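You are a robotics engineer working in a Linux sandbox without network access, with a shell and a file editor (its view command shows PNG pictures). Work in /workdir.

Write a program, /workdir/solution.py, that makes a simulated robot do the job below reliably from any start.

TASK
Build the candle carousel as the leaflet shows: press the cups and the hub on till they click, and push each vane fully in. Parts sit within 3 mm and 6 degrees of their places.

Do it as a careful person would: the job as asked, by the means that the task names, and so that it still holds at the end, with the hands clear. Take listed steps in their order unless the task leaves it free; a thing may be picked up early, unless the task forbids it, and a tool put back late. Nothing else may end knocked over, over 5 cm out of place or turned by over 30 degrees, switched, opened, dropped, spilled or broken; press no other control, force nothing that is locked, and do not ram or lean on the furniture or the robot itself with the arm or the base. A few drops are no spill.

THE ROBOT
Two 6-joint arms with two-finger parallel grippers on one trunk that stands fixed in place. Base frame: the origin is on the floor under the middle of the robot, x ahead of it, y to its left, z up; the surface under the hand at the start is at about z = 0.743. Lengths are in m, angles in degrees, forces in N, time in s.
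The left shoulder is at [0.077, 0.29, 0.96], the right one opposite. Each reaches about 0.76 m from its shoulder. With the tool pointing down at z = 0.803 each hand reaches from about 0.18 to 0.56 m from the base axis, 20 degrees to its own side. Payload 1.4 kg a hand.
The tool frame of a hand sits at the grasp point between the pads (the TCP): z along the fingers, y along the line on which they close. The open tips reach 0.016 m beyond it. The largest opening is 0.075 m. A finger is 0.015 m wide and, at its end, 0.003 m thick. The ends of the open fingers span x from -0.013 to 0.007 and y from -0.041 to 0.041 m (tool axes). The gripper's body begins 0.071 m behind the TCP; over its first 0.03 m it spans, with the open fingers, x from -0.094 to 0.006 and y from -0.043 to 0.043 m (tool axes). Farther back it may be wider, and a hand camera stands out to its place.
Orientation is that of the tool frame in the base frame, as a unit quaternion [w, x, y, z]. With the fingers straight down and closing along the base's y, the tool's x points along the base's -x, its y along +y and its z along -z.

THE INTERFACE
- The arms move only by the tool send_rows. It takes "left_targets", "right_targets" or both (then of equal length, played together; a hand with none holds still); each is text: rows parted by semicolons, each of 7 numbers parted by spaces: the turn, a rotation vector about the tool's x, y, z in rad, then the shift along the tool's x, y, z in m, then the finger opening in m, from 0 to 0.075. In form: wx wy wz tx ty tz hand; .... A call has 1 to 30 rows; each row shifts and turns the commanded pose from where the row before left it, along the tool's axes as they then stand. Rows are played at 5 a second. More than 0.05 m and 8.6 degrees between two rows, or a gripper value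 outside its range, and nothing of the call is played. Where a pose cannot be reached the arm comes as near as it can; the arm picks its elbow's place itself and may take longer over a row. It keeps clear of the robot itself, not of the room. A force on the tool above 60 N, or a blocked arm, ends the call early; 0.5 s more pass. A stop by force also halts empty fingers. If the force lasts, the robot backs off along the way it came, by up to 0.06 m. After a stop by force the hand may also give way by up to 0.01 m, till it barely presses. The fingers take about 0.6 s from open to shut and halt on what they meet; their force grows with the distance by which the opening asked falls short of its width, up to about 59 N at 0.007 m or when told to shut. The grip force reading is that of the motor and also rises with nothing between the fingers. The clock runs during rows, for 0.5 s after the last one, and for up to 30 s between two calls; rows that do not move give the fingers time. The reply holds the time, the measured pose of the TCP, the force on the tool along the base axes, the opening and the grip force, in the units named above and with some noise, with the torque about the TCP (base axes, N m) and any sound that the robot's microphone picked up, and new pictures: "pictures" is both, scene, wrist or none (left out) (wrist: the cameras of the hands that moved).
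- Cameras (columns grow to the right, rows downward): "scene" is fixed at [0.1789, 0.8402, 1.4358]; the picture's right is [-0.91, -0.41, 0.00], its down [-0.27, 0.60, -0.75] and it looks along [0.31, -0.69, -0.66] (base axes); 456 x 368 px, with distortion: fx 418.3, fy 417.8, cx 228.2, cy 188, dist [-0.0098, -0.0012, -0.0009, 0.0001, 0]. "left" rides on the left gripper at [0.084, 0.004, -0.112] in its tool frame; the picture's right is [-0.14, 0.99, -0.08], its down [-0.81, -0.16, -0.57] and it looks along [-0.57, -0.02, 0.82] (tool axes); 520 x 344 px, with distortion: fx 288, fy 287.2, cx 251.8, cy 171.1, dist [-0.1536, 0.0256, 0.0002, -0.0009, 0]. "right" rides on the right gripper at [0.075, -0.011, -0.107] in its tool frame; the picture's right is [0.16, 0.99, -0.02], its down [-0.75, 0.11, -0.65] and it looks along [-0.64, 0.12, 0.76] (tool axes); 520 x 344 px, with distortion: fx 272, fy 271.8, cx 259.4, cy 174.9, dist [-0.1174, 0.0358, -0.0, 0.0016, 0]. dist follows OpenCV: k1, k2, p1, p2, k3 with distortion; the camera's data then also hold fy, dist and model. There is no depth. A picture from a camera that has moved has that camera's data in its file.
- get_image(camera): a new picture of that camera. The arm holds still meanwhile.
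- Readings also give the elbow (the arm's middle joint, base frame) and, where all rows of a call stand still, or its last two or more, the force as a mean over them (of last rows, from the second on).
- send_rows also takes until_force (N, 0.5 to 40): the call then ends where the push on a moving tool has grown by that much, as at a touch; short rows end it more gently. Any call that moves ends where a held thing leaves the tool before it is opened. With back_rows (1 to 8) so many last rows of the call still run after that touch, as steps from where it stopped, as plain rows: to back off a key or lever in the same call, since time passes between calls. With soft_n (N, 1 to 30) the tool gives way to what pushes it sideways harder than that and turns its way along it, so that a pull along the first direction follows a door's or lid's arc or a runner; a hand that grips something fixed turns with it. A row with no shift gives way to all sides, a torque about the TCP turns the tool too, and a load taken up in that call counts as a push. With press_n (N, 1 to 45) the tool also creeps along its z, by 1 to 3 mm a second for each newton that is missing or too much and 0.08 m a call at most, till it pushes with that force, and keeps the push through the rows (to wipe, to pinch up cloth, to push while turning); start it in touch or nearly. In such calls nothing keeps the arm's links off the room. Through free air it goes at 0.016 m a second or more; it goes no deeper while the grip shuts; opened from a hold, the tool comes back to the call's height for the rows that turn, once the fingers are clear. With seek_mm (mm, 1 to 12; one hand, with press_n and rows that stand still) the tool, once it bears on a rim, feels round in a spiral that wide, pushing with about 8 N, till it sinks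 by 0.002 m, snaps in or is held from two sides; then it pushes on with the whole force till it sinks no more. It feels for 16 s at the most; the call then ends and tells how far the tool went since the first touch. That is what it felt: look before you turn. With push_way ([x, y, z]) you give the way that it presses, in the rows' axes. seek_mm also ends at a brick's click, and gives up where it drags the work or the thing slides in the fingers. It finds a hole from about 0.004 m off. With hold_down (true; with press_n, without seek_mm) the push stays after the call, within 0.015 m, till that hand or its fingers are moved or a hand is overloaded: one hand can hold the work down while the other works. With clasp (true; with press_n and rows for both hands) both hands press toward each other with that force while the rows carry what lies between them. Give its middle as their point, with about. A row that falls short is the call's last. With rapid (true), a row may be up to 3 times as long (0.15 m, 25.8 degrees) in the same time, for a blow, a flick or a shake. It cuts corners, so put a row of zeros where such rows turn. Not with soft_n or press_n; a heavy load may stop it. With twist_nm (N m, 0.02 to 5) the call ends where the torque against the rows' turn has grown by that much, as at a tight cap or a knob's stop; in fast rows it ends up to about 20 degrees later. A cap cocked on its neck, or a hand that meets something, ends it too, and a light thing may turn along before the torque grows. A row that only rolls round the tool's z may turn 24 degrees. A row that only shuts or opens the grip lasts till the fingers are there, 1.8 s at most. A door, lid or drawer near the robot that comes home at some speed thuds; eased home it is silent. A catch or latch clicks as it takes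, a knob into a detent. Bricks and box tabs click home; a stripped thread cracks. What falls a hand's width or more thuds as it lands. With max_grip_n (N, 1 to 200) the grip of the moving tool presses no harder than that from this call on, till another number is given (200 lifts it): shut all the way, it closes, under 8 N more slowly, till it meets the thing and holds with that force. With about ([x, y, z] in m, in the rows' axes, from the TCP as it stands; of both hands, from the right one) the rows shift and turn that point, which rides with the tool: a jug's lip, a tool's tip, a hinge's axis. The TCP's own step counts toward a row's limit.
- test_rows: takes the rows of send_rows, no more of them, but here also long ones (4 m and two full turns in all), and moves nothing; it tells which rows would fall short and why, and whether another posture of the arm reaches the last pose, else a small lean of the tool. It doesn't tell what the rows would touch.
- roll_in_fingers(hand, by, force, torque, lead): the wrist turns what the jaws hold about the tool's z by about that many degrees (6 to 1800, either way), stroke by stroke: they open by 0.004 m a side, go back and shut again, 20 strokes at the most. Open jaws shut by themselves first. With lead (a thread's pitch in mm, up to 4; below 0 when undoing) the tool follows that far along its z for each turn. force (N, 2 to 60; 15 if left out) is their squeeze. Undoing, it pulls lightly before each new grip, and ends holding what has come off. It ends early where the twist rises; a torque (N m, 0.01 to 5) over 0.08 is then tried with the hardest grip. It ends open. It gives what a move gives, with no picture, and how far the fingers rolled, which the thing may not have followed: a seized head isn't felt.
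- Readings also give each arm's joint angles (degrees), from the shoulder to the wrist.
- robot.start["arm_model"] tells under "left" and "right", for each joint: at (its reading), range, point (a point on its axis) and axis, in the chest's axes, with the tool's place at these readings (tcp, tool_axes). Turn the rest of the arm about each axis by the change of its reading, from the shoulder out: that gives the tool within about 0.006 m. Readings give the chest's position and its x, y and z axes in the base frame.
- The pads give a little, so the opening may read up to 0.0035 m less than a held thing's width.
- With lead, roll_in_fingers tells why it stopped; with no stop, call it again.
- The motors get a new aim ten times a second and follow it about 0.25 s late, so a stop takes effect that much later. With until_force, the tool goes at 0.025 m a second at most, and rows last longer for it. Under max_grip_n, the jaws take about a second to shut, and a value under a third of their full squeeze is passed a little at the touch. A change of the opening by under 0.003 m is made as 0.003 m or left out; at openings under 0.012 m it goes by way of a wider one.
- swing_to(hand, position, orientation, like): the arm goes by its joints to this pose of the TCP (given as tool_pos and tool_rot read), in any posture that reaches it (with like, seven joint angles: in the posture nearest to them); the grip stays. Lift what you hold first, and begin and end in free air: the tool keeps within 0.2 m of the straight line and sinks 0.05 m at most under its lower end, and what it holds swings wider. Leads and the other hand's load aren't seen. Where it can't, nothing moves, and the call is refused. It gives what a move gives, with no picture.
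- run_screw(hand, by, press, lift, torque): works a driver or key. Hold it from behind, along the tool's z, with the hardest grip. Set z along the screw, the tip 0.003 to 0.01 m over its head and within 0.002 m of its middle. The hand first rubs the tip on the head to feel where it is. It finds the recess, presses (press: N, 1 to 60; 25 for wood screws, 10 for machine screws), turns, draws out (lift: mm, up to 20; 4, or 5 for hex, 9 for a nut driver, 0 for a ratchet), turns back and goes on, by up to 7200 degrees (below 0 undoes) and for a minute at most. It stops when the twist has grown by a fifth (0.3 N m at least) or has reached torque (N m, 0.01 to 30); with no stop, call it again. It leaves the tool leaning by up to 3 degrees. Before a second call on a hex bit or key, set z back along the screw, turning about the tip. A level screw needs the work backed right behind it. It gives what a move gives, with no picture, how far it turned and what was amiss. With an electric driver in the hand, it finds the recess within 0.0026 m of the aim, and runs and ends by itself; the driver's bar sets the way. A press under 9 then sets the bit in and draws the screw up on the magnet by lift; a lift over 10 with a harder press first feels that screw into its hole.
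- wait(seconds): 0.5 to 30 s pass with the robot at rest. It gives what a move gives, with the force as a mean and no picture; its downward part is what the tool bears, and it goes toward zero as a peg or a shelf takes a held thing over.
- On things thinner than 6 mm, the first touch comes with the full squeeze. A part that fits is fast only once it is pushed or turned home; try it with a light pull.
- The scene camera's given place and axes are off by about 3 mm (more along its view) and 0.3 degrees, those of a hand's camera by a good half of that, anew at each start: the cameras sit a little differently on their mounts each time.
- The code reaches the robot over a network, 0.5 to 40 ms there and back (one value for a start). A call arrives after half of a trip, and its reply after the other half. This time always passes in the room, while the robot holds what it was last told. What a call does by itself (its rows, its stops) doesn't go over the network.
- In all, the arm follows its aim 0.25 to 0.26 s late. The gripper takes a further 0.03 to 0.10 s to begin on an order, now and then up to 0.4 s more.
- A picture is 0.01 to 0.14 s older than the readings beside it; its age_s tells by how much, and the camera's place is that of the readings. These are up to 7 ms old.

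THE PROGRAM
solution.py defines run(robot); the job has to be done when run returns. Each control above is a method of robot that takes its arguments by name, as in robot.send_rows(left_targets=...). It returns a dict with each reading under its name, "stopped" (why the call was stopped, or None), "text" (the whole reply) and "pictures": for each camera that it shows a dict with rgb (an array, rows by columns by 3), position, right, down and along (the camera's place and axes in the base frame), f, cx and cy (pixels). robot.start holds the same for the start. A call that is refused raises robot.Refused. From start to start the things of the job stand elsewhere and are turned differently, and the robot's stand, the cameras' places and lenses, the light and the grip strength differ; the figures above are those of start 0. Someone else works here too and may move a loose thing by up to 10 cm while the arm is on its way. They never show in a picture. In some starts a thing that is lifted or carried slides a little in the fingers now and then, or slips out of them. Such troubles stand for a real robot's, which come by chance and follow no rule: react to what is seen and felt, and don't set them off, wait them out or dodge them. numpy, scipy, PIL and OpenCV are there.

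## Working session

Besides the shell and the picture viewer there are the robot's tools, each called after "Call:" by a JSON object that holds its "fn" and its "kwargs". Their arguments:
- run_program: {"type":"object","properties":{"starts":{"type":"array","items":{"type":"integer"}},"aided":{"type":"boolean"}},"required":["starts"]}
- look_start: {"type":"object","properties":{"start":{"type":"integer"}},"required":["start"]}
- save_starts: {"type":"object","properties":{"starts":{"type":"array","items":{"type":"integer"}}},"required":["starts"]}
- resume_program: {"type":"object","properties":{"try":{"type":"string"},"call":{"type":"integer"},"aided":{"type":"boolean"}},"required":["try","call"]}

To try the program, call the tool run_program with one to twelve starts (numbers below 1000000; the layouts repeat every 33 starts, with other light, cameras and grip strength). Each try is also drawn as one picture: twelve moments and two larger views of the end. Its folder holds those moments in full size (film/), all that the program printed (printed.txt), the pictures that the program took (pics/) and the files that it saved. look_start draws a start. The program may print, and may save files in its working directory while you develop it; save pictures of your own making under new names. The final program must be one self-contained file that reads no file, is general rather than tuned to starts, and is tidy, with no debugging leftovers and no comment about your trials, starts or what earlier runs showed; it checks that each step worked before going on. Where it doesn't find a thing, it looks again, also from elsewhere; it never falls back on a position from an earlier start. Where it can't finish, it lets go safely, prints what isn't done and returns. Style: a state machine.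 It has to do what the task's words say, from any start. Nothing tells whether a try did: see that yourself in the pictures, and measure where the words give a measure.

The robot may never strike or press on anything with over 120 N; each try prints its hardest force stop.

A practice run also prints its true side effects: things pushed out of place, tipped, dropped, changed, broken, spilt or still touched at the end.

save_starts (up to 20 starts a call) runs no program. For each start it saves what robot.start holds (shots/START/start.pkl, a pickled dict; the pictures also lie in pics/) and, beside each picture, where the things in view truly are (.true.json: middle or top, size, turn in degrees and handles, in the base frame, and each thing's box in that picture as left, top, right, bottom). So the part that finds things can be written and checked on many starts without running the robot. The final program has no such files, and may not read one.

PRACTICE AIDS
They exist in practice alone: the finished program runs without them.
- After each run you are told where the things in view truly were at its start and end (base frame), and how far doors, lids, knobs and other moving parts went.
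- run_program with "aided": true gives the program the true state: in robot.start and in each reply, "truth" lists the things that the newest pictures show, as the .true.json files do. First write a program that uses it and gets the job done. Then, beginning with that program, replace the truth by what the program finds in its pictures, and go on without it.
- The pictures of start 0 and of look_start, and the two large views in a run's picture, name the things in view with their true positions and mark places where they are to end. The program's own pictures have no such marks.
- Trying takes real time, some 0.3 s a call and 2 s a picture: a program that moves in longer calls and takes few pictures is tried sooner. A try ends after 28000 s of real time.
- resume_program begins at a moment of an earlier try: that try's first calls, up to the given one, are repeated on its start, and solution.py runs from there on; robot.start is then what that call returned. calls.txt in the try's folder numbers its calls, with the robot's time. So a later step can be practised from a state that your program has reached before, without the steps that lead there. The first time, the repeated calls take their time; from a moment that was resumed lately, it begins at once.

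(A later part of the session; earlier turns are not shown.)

```bash
cd /workdir && cat src/g_bench.py
```

```text
# ---------------------------------------------------------------------------
# The bench: what is known of the scene, and moving and looking in it.
# ---------------------------------------------------------------------------

REST = np.array([20, -12, 10, 65, 0, 0]) * DEG
TOUR = np.array([(-30, -25, 35, 40, -10, 30), (-35, 5, 5, 70, -5, -10), (-45, 25, -5, 65, 10, 20), (-50, 30, -20, 76, 35, -70),
                 (-35, 5, 20, 65, 20, -70), (-30, -15, 20, 70, 25, -70), (0, -20, 30, 70, -35, -75), (0, 5, 0, 70, -10, 10),
                 (-5, 0, 20, 75, 30, 35), (10, -20, 15, 75, 0, 55), (25, -20, 30, 65, -20, 75), (50, 10, 0, 70, -35, 50),
                 (40, 0, 5, 76, -25, -15), (30, -10, 45, 20, 10, -45)]) * DEG
GAZE = unit(np.array([-0.33, 0, 0.94]))
USUAL_TABLE = 0.743
TRAVEL_HEIGHT = 0.11


def mirrored(arm, posture):
    return posture * np.where(np.array(JOINT_AXES) == 1, 1, SIDES[arm.side])


def grid(low, high, step):
    return combinations(*(np.arange(a, b + step / 2, step) for a, b in zip(low, high))).T


class Bench:
    def __init__(self, robot):
        self.arms = []
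        self.arms += [Arm(robot, side, self.arms) for side in SIDES]
        self.foot, self.parts, self.clutter = None, [], np.zeros((1, 3))
        self.table, self.scale = USUAL_TABLE, None
        self.unseen_height = 0.09
        self.borders, self.rails = None, None
        self.random = np.random.default_rng(0)

    def all(self, kind):
        return [part for part in self.parts if part.kind == kind]

    def loose(self, *kinds):
        return [part for part in self.parts if part.kind in kinds and not part.seat]

    def astray(self):
        return [part for part in self.parts if part.missed > 1]

    def besides(self, part):
        return [thing for thing in self.parts + self.arms if thing is not part]

    def free_seats(self, kind):
        return [seat for part in self.foot.family() for seat in part.seats if seat.kind == kind and not seat.part]

    def undone(self):
        """How many parts of each kind are still to be fitted, in the leaflet's order."""
        counts = {kind: fitting.count - len(self.all(kind)) + len(self.loose(kind)) for kind, fitting in FITTINGS.items()}
        return {kind: count for kind, count in counts.items() if count}

    def resting(self, without=()):
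        return [part for part in self.parts if part not in without and all(part is not arm.held for arm in self.arms)]

    def points(self, without=()):
        return np.concatenate([self.clutter] + [part.skin() for part in self.resting(without)])

    def inside(self, places):
        """How far the places lie within the patch of table over which the kit was spread."""
        return -(places[..., :2] @ self.borders[:, :2].T + self.borders[:, 2]).max(-1)

    def space(self, arm, without=(), alone=False):
        return Space(arm, self.table + self.unseen_height - 3 * MM, self.table + TRAVEL_HEIGHT, self.resting(without),
                     self.clutter, mirrored(arm.other, REST) if alone else arm.other.posture)

    def go(self, arm, posture):
        arm.trim = np.zeros(6)
        arm.follow(self.space(arm).route(arm.posture, posture))

    def move(self, arm, goal):
        if not arm.reaches(goal, 0):
            raise Setback("a pose is out of reach")
        self.go(arm, arm.calibration.posture(goal)[0])

    def rise(self, arm, height):
        arm.glide(self.space(arm).above(arm.tool, height))

    def rest(self, arm):
        if abs(arm.posture - mirrored(arm, REST)).max() > 3 * DEG:
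            self.go(arm, mirrored(arm, REST))

    def showing(self, part, views):
        """Those of the views in which the part should be well seen."""
        return [view for view in views if length(part.middle() - view.eye) < 0.6 and len(outline_of(part, view, self.besides(part))[0]) >= 25]

    def likeness(self, part, views):
        return likeness(part.kind, part.pose, part.scale, views, self.besides(part))

    def look(self, arm):
        """A view from where the arm is. Counts for each loose part how many views in a row have failed to show it."""
        view = arm.look()
        for part in self.resting():
            if not part.seat and self.showing(part, [view]):
                part.missed = part.missed + 1 if self.likeness(part, [view]) < 0.25 else 0
        return view

    def viewpoints(self, arm, points, apart_from, distance, slope):
        """Poses of the hand for seeing the points from another side than the given views do, the best first."""
        target = points.mean(0)
        yaws, pitches, extras = combinations(np.arange(-90, 91, 15) * DEG, np.arange(0, 61, 10) * DEG, (0, 0.04, 0.09, 0.16, 0.25, 0.36))
        poses = hand_pose(target, arm.bearing(target) + yaws, pitches) @ pose(-arm.lens - np.outer(distance + extras, GAZE))
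        sights = poses[:, :3, :3] @ GAZE
        costs = 4 * extras + 0.6 * abs(np.arcsin(-sights[:, 2]) - slope) + 0.05 * abs(yaws)
        costs += np.max([(sights @ unit(target - view.eye)) ** 2 for view in apart_from] or [0], 0)
        space, queue = self.space(arm), sorted((costs[number], number, False) for number in np.flatnonzero(arm.reaches(poses, 4 * DEG)))
        while queue:
            cost, number, checked = heapq.heappop(queue)
            if checked:
                yield poses[number]
            elif space.gap(poses[number]) > 20 * MM:
                hidden = [thing.hides(points, carry(poses[number], arm.lens)) for thing in self.parts + [arm.other]]
                heapq.heappush(queue, (cost + 2 * np.any(hidden, 0).mean(), number, True))

    def look_at(self, arm, points, apart_from=(), distance=0.25, slope=50 * DEG):
        """A list with a view of the points, or an empty one if the arm can get none."""
        for at in itertools.islice(self.viewpoints(arm, np.atleast_2d(points), apart_from, distance, slope), 0, 30, 10):
            try:
                self.move(arm, at)
            except NoWay:
                continue
            return [self.look(arm)]
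        return []

    def tour(self, wander):
        """Views of the whole table from many postures of both arms."""
        views = []
        for arm in self.arms:
            self.rest(arm.other)
            arm.spread()
            for posture in TOUR[::int(SIDES[arm.side])]:
                posture = mirrored(arm, posture) + wander * self.random.uniform(-1, 1, 6) * (1, 0, 0, 0.5, 1, 2)
                if not self.parts or self.space(arm).gaps([posture])[0] > 20 * MM:
                    self.go(arm, posture)
                    views.append(arm.look())
        return views

    def get_bearings(self, overview):
        """Calibrate the arms, find the foot, which tells the table's height and the kit's size, and then the other parts."""
        marks, misfit = calibrate(overview.views, [arm.calibration for arm in self.arms])
        for self.foot in find_standing("foot", 1, overview, self.table, None, []) if misfit < 2 else ():
            self.parts, self.table, self.scale = [self.foot], self.foot.place[2], self.foot.scale
            for kind in ("spindle", "candle", "fir", "hub", "vane", "cup"):
                floor = self.table + RAIL_HEIGHT * self.scale * (kind == "vane")
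                self.parts += find_standing(kind, FITTINGS[kind].count, overview, floor, self.scale, self.parts)
            self.map_surroundings(marks)

    def find_foot(self, overview):
        """Find the foot again, with all that it carries, if it has been moved. Tells whether its place is known."""
        if self.foot in self.astray():
            for found in find_standing("foot", 1, overview, self.table, self.scale, self.resting(self.foot.family())):
                self.foot.pose, self.foot.missed = nudged(self.foot.pose, found.place - self.foot.place), 0
                for part in self.foot.family():
                    follow_turn(part, nearest_views(overview.views, part.place, 4), self.parts)
        return self.foot not in self.astray()

    def nearest_arms(self, place):
        return sorted(self.arms, key=lambda arm: length(place - shoulder(arm.side)) + bool(arm.held))

    def look_around(self, arm, place, distance, slopes):
        views = []
        self.rest(arm.other)
        arm.spread()
        for slope in slopes:
            views += self.look_at(arm, place, views, distance, slope * DEG)
        return views

    def trace(self, kind, overview):
        """Add a part that has strayed, if the overview and then closer looks show one. Tells whether they did."""
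        scene = self.table, self.scale, self.resting(), self.free_seats(kind)
        for guess in find_strayed(kind, overview, *scene)[:2]:
            place = guess.middle()
            views = self.look_around(self.nearest_arms(place)[0], place, 0.2, (65, 40, 40)) + nearest_views(overview.views, place, 3)
            for part in find_strayed(kind, Overview(views, place[:2] - 0.13, place[:2] + 0.13), *scene):
                self.parts.append(part)
                for seat in self.free_seats(kind):
                    if length(part.place - seat.pose[:3, 3]) < (14 if kind == "vane" else 4) * MM and not FITTINGS[kind].clicks:
                        part.seat, seat.part = seat, part
                return True
        return False

    def map_surroundings(self, marks):
        """Note the patch of table in use, the vanes' ribbed rest, and the marks seen on other things."""
        kit = np.concatenate([part.skin()[::3] for part in self.parts])
        self.borders = ConvexHull(kit[:, :2]).equations
        marks = marks[(marks[:, 2] > self.table) & (cKDTree(kit[:, :2]).query(marks[:, :2])[0] > 20 * MM)]
        marks = marks[(cKDTree(marks).query(marks, 3)[0][:, 2] < 40 * MM) & (self.inside(marks) < 0) & (marks[:, 0] > 0.2)]
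        clouds = [self.clutter, marks]
        vanes = self.all("vane")
        if vanes:
            frame = pose(self.table * EZ, EZ * heading(np.mean([vane.pose[:3, 0] for vane in vanes], 0)))
            tabs = carry(inverse(frame), [vane.place for vane in vanes])[:, :2]
            low, high = tabs.min(0) - (0.01, 0.04), tabs.max(0) + (0.1 * self.scale + 0.015, 0.04)
            ribs = itertools.product(np.add.outer(tabs[:, 0], RAILS * self.scale).ravel(), np.arange(low[1], high[1], 3 * MM))
            clouds += [carry(frame, grid([*low, MM], [*high, MM], 10 * MM)), carry(frame, [(x, y, RAIL_HEIGHT) for x, y in ribs])]
            self.rails = frame, tabs[:, 1].min(), tabs[:, 1].max()
        self.clutter = np.concatenate(clouds)

    def confirm(self, part, views, doubt):
        """Refine the part's pose, and make sure that the newest view shows it there."""
        tilt = 2 * (tilt_of(part.pose) > 10 * DEG)
        yaw = max(tilt, 0.7 * doubt * (part.kind not in ("cup", "candle", "fir")))
        fit({part: freedoms((doubt, doubt, 1.5), (tilt, tilt, yaw))}, views, self.besides(part))
        newest = self.showing(part, views)[-1:]
        if newest and self.likeness(part, newest) < 0.33:
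            self.miss(part)
        self.check()

    def miss(self, part):
        (self.foot if part.seat else part).missed = 2

    def unseat(self, part):
        part.seat.part = part.seat = None
        self.miss(part)

    def check(self):
        for part in self.astray():
            raise Setback(f"a {part.kind} is not where it was")
```

```bash
cd /workdir && cat src/h_jobs.py
```

```text
# ---------------------------------------------------------------------------
# Choosing the next job. Costs are rough measures of risk; 1 is about one more grip.
# ---------------------------------------------------------------------------

FULL_SQUEEZE, TAPER_SQUEEZE, LIGHT_SQUEEZE = 200, 15, 5
Job = namedtuple("Job", "manner arm part grip goal")


class Grip(namedtuple("Grip", "tool width cost squeeze room sink", defaults=[FULL_SQUEEZE, 18 * MM, 0.0])):
    """A way to hold a part. The tool's pose is in the part's frame; from there it may sink onto the support."""

    @property
    def opening(self):
        return self.width + self.room


# For each round part: the fingertips' height and reach past the axis, the width there (all in mm), a cost, and the
# squeeze. Tapered parts shoot out of a hard grip.
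GRIP_PLACES = {
    "foot": [(32, 6, 5.4, 0, FULL_SQUEEZE)],
    "cup": [(17, 2, 23, 0, FULL_SQUEEZE)],
    "candle": [(26, 7, 18, 0, FULL_SQUEEZE), (48, 3, 18, 0.6, FULL_SQUEEZE)],
    "spindle": [(130, 8, 18, 0, FULL_SQUEEZE)],
    "fir": [(9, 3, 29, 0, FULL_SQUEEZE), (26.5, 3, 24.2, 1.5, TAPER_SQUEEZE), (39.5, 3, 17, 2.0, TAPER_SQUEEZE)],
    "hub": [(31.5, 3, 22, 0, FULL_SQUEEZE)],
}
PITCHES = np.array([-55, -40, -25, 5, 13, 21, 29, 37, 45, 52, 58, 63, 68]) * DEG
# The height and the width at which a fallen part is taken from any side.
WAISTS = {"cup": (13.5, 36), "candle": (42, 18), "spindle": (110, 18), "fir": (17, 29), "hub": (39, 22)}
SPINS = turn(EZ, np.arange(24) * 15 * DEG)
SHUT_TIPS = np.concatenate([HAND_PIECES[0].skin(MM) * (1, way, 1) for way in (1, -1)])
FINGER_FACES = [((-9, 0, 7), (-24, 0, 19)), ((6.6, 0, 7), (24, 0, -1)), ((-1, 4, 7), (0, 24, 4)), ((-1, -4, 7), (0, -24, 4))]
BACK = pose(-45 * MM * EZ)
HOVER = 32 * MM
HOOK_ROOM = 4.5 * MM
FIRM_PUSH = 46
NEVER = 99.0
REGRIP = 2.5


def corner_grips(scale, yaw):
    """Grips across a vane where it is widest, the hand looking toward the heading yaw."""
    return [Grip(hand_pose(np.array((86 * scale, 0, 3 + 3 * abs(lean))) * MM, yaw, lean) @ pose(np.array((-2.5 - 4 * lean, 0, -16)) * MM),
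                 43.5 * scale * MM, 4 * (lean - 8 * DEG) ** 2 - 1.3, room=9 * MM, sink=8 * MM) for lean in np.arange(-16, 33, 8) * DEG]


def grips_of(kind, scale):
    """The grips with which a part can be fitted."""
    if kind == "vane":
        return corner_grips(scale, np.pi)
    return [Grip(hand_pose(EZ * (height * scale + past * np.cos(pitch) + 4 * abs(np.sin(pitch))) * MM, 0, pitch)
                 @ pose((-3 * MM, 0, (past - 16) * MM)), width * scale * MM, cost + abs(pitch - 30 * DEG) / (100 * DEG), squeeze)
            for height, past, width, cost, squeeze in GRIP_PLACES[kind] for pitch in PITCHES]


def spare_grips(part):
    """Further grips, for moving a part that lies awkwardly."""
    if part.kind == "vane":
        return corner_grips(part.scale, 0)
    height, width = np.multiply(WAISTS[part.kind], part.scale * MM)
    return [Grip(hand_pose(height * EZ, 0, pitch) @ pose((-2 * MM, 0, -12 * MM)), width, REGRIP, room=12 * MM)
            for pitch in np.arange(-180, 180, 8) * DEG if part.fallen and abs(abs(pitch) - tilt_of(part.pose)) < 55 * DEG]


def hooks_of(vane, pull):
    """The ways to set the fingertips behind a vane's long edge, each with the pose into which it turns the vane.

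    Both tips side by side set that edge square to the pull; shut and sideways they reach farther.
    """
    side, hooks = -np.sign(vane.pose[:3, 1] @ pull), []
    edge = pose(np.array((74, 19.4 * side, 0)) * vane.scale * MM, EZ * side * 102.3 * DEG)
    square = pose((vane.pose @ edge)[:3, 3], EZ * heading(-pull))
    for pitch, roll in itertools.product(np.arange(20, 61, 5) * DEG, (0, -90 * DEG, 90 * DEG)):
        tool = hand_pose((0, 14 * MM * side, -6 * MM), 0, pitch, roll) @ pose(-FINGER_TIP[0] + 4.5 * MM * EX * bool(roll))
        points = carry(tool, SHUT_TIPS)
        tool = square @ nudged(tool, (HOOK_ROOM - points[abs(points[:, 2]) < 2 * MM, 0].min()) * EX)
        hooks.append((Grip(inverse(vane.pose) @ tool, 0.0, pitch + abs(roll), room=24 * MM * (not roll)),
                      vane.pose if roll else square @ inverse(edge)))
    return hooks


def prods_of(vane):
    """The ways to set a face of the shut fingers before the outer end of a fitted vane, and the stroke that pushes it in.

    A drooping vane jams unless its end is lifted on the way.
    """
    seat, run_up = vane.seat, vane.seat.way_left(vane) + 8 * MM
    way = 0.6 * EZ - seat.outward
    start = pose(carry(seat.pose, 0.1 * vane.scale * EX) - 3 * MM * EZ - run_up * way, EZ * heading(seat.outward)) @ turn(EY, 4 * DEG)
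    prods = []
    for (point, normal), roll in itertools.product(FINGER_FACES, np.arange(-75, 46, 15) * DEG):
        face, across = pose(np.multiply(point, MM)), unit(np.cross(EZ, normal))
        face[:3, :3] = np.c_[-unit(np.array(normal)), across, unit(np.cross(across, normal))]
        prods.append(Grip(inverse(vane.pose) @ start @ turn(EX, -roll) @ inverse(face), 0.0, (roll + 0.2) ** 2, room=0.0))
    return prods, (run_up + 5 * MM) * way


def easiest(space, tools, costs, way_out, to_see=None, pressing=False, limit=NEVER):
    """Of tool poses to work in, come to and leave again: the cost and the number of the best."""
    arm = space.arm
    postures, margins = zip(*(arm.calibration.posture(poses) for poses in (tools, tools @ BACK, pose(way_out) @ tools)))
    postures, margin = np.array(postures), np.min(margins, 0)
    costs = costs + (postures[0, :, 4:] ** 2) @ (0.5, 0.1) + np.clip(1 - margin / (10 * DEG), 0, 1) + NEVER * (margin < 1.5 * DEG)
    if pressing:
        costs = costs + (np.maximum(FIRM_PUSH - arm.lasting_push(postures[0]), 0) / 12) ** 2
    least, best = NEVER, 0
    for number in np.argsort(costs):
        if costs[number] >= min(least, limit):
            break
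        gap = space.gaps(postures[:, number], 10 * MM).min()
        cost = costs[number] + (10 * MM - gap) / (4 * MM) + NEVER * (gap < 2 * MM)
        if cost < least and to_see is not None:
            cost += space.hidden(to_see, tools[number])
        if pressing and cost < least:
            posture = postures[0, number]
            cost += 3 * (not space.allows(posture - arm.calibration.values[0] + np.outer((10, 22, 34, FIRM_PUSH), arm.bend(posture))))
        if cost < least:
            least, best = cost, number
    return least, best


def spins_of(kind):
    return SPINS[:1] if kind == "vane" else SPINS


def seating(space, seat, grips, limit=NEVER):
    """The best of the grips for bringing a part onto a seat: cost, grip, and the part's turn on the seat."""
    grips, spins = [grip for grip in grips if grip.cost < NEVER] or grips, spins_of(seat.kind)
    tools = np.concatenate([nudged(seat.pose, 3 * MM * EZ * (not seat.base)) @ spins @ grip.tool for grip in grips])
    cost, number = easiest(space.load(max(grip.opening for grip in grips)), tools,
                           np.repeat([grip.cost for grip in grips], len(spins)), seat.outward * (seat.depth + HOVER),
                           seat.entrance, bool(seat.base) and FITTINGS[seat.kind].clicks, limit)
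    return cost, grips[number // len(spins)], spins[number % len(spins)]


def cheapest(options):
    cost, choice = min(options, key=lambda option: option[0], default=(NEVER, None))
    return choice if cost < NEVER else None


class Planner:
    def __init__(self, bench):
        self.bench, self.site, self.whim = bench, None, 0.0

    def varied(self, grips):
        """After setbacks the costs are shaken, so that the same thing is not tried again and again."""
        return [grip._replace(cost=grip.cost + self.whim * self.bench.random.random()) for grip in grips]

    def pickings(self, arm, part, at=None, without=(), spare=()):
        """Each grip, turned round the part as suits the arm best, with the cost of taking the part that way."""
        space, spins, found = self.bench.space(arm, [part, *without], True), spins_of(part.kind), []
        for grip in self.varied([*grips_of(part.kind, part.scale), *spare]):
            tools = (part.pose if at is None else at) @ spins @ grip.tool
            cost, number = easiest(space.load(grip.opening), tools, grip.cost + 2 * abs(tools[:, 2, 1]), 20 * MM * EZ)
            found.append(grip._replace(tool=spins[number] @ grip.tool, cost=cost))
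        return found

    def choose_site(self):
        """Where the foot should stand: near both arms, clear of the vanes, with few parts in its way there."""
        bench, foot = self.bench, self.bench.foot
        small = bench.loose("cup", "candle", "spindle", "fir", "hub")
        sites = np.r_[[foot.place[:2]], grid((0.36, -0.25), (0.7, 0.2), 0.01)]
        paths = np.linspace(foot.place[:2], sites, 12)
        fixed = cKDTree(bench.points([*foot.family(), *small])[:, :2]).query(paths)[0]
        costs = NEVER * ((bench.inside(sites) < 0.07) | (fixed.min(0) < min(0.125 * bench.scale, fixed[0, 0] - MM)))
        costs += 0.7 * (length(sites - sites[0]) > 0) + length(sites - sites[0])
        costs += sum(self.obstructs(part, paths) for part in small)
        reaches = np.array([length(sites - shoulder(side)[:2]) for side in SIDES])
        costs += (np.maximum(reaches.min(0) - 0.45, 0) / 0.03) ** 2 + ((np.maximum(reaches - 0.52, 0) / 0.06) ** 2).sum(0)
        for vane in bench.loose("vane"):
            costs += (np.maximum(0.3 - length(sites - vane.middle()[:2]), 0) / 0.04) ** 2
        return sites[costs.argmin()]

    def obstructs(self, part, paths):
        """For each path of the foot, whether it comes closer to the part than is safe."""
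        gaps = cKDTree(part.skin()[::4, :2]).query(paths)[0] - 0.112 * self.bench.scale
        return gaps.min(0) < np.minimum(10 * MM, gaps[0] - MM)

    def spots(self, part, near):
        """Free places on the table for a part, with costs; those at a handy distance from the given arms are cheap."""
        bench = self.bench
        places, skin = grid((0.26, -0.5), (0.66, 0.5), 0.01), SKINS[part.kind] - SKINS[part.kind].mean(0)
        radius = length(skin[:, :2 + part.fallen]).max() * part.scale
        room = cKDTree(bench.points([part])[::3, :2]).query(places)[0] - radius
        lane = np.linspace(bench.foot.place[:2], bench.foot.place[:2] if self.site is None else self.site, 12)
        room = np.minimum(room, cKDTree(lane).query(places)[0] - 0.125 * bench.scale - radius)
        costs = np.maximum(0.06 - room, 0) / 0.03 + NEVER * ((room < 0.015) | (bench.inside(places) < min(radius, 0.04)))
        costs += sum((abs(length(places - shoulder(arm.side)[:2]) - 0.42) / 0.12) ** 2 for arm in near)
        for _ in range(8):
            place = places[costs.argmin()]
            if costs.min() < NEVER:
                yield costs.min(), np.array([*place, bench.table])
            costs = costs + NEVER * (length(places - place) < 0.05)

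    def berths(self, part, arm, taker):
        """Seats on the table, with costs. A fallen part that cannot be stood up at once is laid crosswise before the taker."""
        tilts = [tilt for tilt in RESTING_TILTS[part.kind] if tilt * DEG < tilt_of(part.pose) + 25 * DEG]
        for (cost, place), (stage, tilt) in itertools.product(self.spots(part, {arm, taker}), enumerate(tilts)):
            for yaw in (100, 140, 180, 220, 260) if part.kind == "vane" else (100, 260) if tilt else (0,):
                at = pose(place, EZ * (taker.bearing(place) + yaw * DEG)) @ resting_pose(part.kind, tilt * DEG, part.scale)
                yield cost + 2 * REGRIP * stage, Seat(part.kind, None, at)

    def shift(self, part, taker=None):
        """Jobs, with costs, that put the part on a free spot, which the taker reaches if there is one."""
        least = NEVER
        for arm in self.bench.arms:
            grips, space = self.pickings(arm, part, spare=spare_grips(part)), self.bench.space(arm, [part], True)
            for extra, berth in self.berths(part, arm, taker or arm) if min(grip.cost for grip in grips) < NEVER else ():
                cost, grip, _ = seating(space, berth, grips, least - extra)
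                if cost + extra < least:
                    spare = spare_grips(part) if tilt_of(berth.pose) > DEG else ()
                    again = min(grip.cost for grip in self.pickings(taker or arm, part, berth.pose, spare=spare))
                    if again < (NEVER if spare else REGRIP - 1):
                        least = min(least, cost + extra + max(again, 0))
                        yield cost + extra + max(again, 0), Job("carry", arm, part, grip, berth)

    def unblock(self, part):
        """Jobs that take away a neighbour which keeps the hands from the part."""
        for other in self.bench.loose("cup", "candle", "spindle", "fir", "hub"):
            if other is not part and length(other.place - part.place) < 0.25:
                if min(grip.cost for arm in self.bench.arms for grip in self.pickings(arm, part, without=[other])) < NEVER:
                    yield from self.shift(other)

    def slide(self, part, goal, manner="slide", grips=None, arms=None):
        """Jobs that move the part to the goal without lifting it."""
        path, spins = line(part.pose, goal, 0.03), spins_of(part.kind)
        for arm in arms or self.bench.arms:
            start, way = (self.bench.space(arm, without, True) for without in ([part], part.family()))
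            for grip in self.varied(grips or grips_of(part.kind, part.scale)):
                tools = path[:, None] @ spins @ grip.tool
                postures, margins = (np.array(column) for column in zip(*map(arm.calibration.posture, tools)))
                costs = grip.cost + postures[-1, :, 4:] ** 2 @ (0.5, 0.1) + NEVER * (margins.min(0) < 3 * DEG)
                costs += NEVER * ~arm.reaches(tools[-1] @ BACK)
                for number in np.flatnonzero(costs < NEVER):
                    costs[number] += NEVER * (way.load(grip.opening).gaps(postures[1:, number], 6 * MM).min() < 4 * MM)
                cost, number = easiest(start.load(grip.opening), tools[0], costs, 0 * EZ)
                yield cost, Job(manner, arm, part, grip._replace(tool=spins[number] @ grip.tool), goal)

    def spin(self, part, angle):
        """Jobs that turn the part by the angle, or by as much of it as one grip can."""
        angle /= np.ceil(abs(angle) / (91 * DEG))
        for share in (1, 0.5):
            for cost, job in self.slide(part, part.pose @ turn(EZ, share * angle)):
                yield cost / share + 1 / share, job._replace(grip=job.grip._replace(squeeze=LIGHT_SQUEEZE)) if part.seat else job

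    def rake(self, vane, arm):
        """Jobs that draw a vane along the rails to where the arm can take it."""
        frame, first, last = self.bench.rails
        toward = np.sign((shoulder(arm.side) - vane.place) @ frame[:3, 1])
        now = carry(inverse(frame), vane.place)[1]
        others = cKDTree(np.concatenate([part.skin()[::3] for part in self.bench.parts if part is not vane]))
        hooks = [(hook, left) for hook, left in hooks_of(vane, toward * frame[:3, 1]) if arm.reaches(vane.pose @ hook.tool)]
        for distance in np.arange(0.005, toward * ((last if toward > 0 else first) - now) + 0.012, 0.01):
            stroke, again = toward * distance * frame[:3, 1], {}
            for hook, left in hooks:
                end = nudged(left, stroke)
                if (hook.room or 0.02 < distance < 0.06) and others.query(carry(end, SKINS["vane"][::5] * vane.scale))[0].min() > 8 * MM:
                    if hook.room not in again:
                        again[hook.room] = min(REGRIP + 0.5, *(grip.cost for grip in self.pickings(arm, vane, end)))
                    for cost, job in self.slide(vane, nudged(vane.pose, stroke), "rake", [hook], [arm]):
                        yield cost + 2 * again[hook.room] - 2 * distance, job._replace(goal=(stroke, end))

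    def prod(self, vanes):
        """The job that pushes one of these vanes back in, or else one that turns them into reach."""
        options = []
        for vane, arm in itertools.product(vanes, self.bench.arms):
            prods, stroke = prods_of(vane)
            tools = vane.pose @ [prod.tool for prod in prods]
            costs = [prod.cost for prod in self.varied(prods)] + NEVER * ~arm.reaches(pose(stroke) @ tools)
            cost, number = easiest(self.bench.space(arm, (), True).load(0), tools, costs, 0 * EZ)
            options.append((cost, Job("prod", arm, vane, prods[number], stroke)))
        return cheapest(options) or cheapest(self.spin(vanes[0].seat.base, 90 * DEG))

    def fetch(self, parts, arm):
        """Jobs that bring one of the parts to where the arm can take it well."""
        jobs = [option for part in parts for option in self.shift(part, arm)]
        jobs += [option for part in parts if part.kind == "vane" for option in self.rake(part, arm)]
        return jobs if cheapest(jobs) else [option for part in parts for option in self.unblock(part)]

    def best_turn(self, table, seats, arm, grips, limit):
        """The cost of seating a part with one of the grips, if below the limit, and the turn that the table needs first."""
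        start, least, best = table.pose, NEVER, 0
        for angle in np.outer(np.arange(0, 181, 15), (DEG, -DEG)).ravel()[1:None if FITTINGS[seats[0].kind].count > 1 else 2]:
            effort = bool(angle) + abs(angle) / (180 * DEG)
            if effort + min(grip.cost for grip in grips) < min(least, limit) - 0.2:
                table.pose = start @ turn(EZ, angle)
                space = self.bench.space(arm, (), True)
                cost = effort + min(seating(space, seat, grips, min(least, limit) - effort)[0] for seat in seats)
                if cost < min(least, limit) - 0.2:
                    least, best = cost, angle
        table.pose = start
        return least, best

    def options(self, kind, parts):
        """Costs of the ways to fit one of these parts, each with a function that gives its first job."""
        bench, seats, found, pickings = self.bench, self.bench.free_seats(kind), [], {}
        table = bench.foot if kind == "candle" else seats[0].base
        for arm in bench.arms:
            space, pickings[arm] = bench.space(arm, (), True), [self.pickings(arm, part) for part in parts]
            for (part, grips), seat in itertools.product(zip(parts, pickings[arm]), seats):
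                cost, grip, _ = seating(space, seat, grips)
                found.append((cost, lambda job=Job("carry", arm, part, grip, seat): job))
        for arm in bench.arms:
            grips = [min(alike, key=lambda grip: grip.cost) for alike in zip(*pickings[arm])]
            cost, angle = self.best_turn(table, seats, arm, grips, min(cost for cost, _ in found))
            job = cheapest(self.spin(table, angle)) if angle else None
            found += [(cost, lambda job=job: job)] if job else []
        regrip, limit = REGRIP * (1 + min(part.shifts for part in parts)), min(cost for cost, _ in found)
        handy = [grip._replace(cost=max(grip.cost, 0) + regrip) for grip in grips_of(kind, bench.scale)]
        return found + [(self.best_turn(table, seats, arm, handy, limit)[0], lambda arm=arm: cheapest(self.fetch(parts, arm)))
                        for arm in bench.arms]

    def next_job(self, kind):
        bench, foot = self.bench, self.bench.foot
        if self.site is None:
            self.site = self.choose_site()
        if bench.loose("spindle") and length(self.site - foot.place[:2]) > 15 * MM:
            lane = np.linspace(foot.place[:2], self.site, 12)
            blocking = [part for part in bench.loose("cup", "candle", "spindle", "fir", "hub") if self.obstructs(part, lane)]
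            moves = [option for part in blocking for option in self.shift(part)]
            # On its way the foot is turned, so that a gap between the candles will face the nearer arm.
            toward = min((shoulder(side)[:2] - self.site for side in SIDES), key=length)
            angle = wrap(heading(toward) - heading(foot.pose[:3, 0]) - 45 * DEG, 90 * DEG)
            goal = nudged(foot.pose, [*(self.site - foot.place[:2]), 0], EZ * angle)
            job = cheapest(moves if blocking else self.slide(foot, goal))
            if job:
                return job
        self.site = foot.place[:2]
        groups = [bench.loose(kind)]
        if kind == "vane":
            # The row beside the carousel goes first, before fitted vanes hang over it.
            gaps = [abs((vane.middle() - foot.place) @ bench.rails[0][:3, 0]) for vane in groups[0]]
            groups.insert(0, [vane for vane, gap in zip(groups[0], gaps) if gap < min(gaps) + 0.06])
        plans = (plan for parts in groups for cost, plan in sorted(self.options(kind, parts), key=lambda option: option[0]) if cost < NEVER)
        return next(filter(None, (plan() for plan in plans)), None)
```

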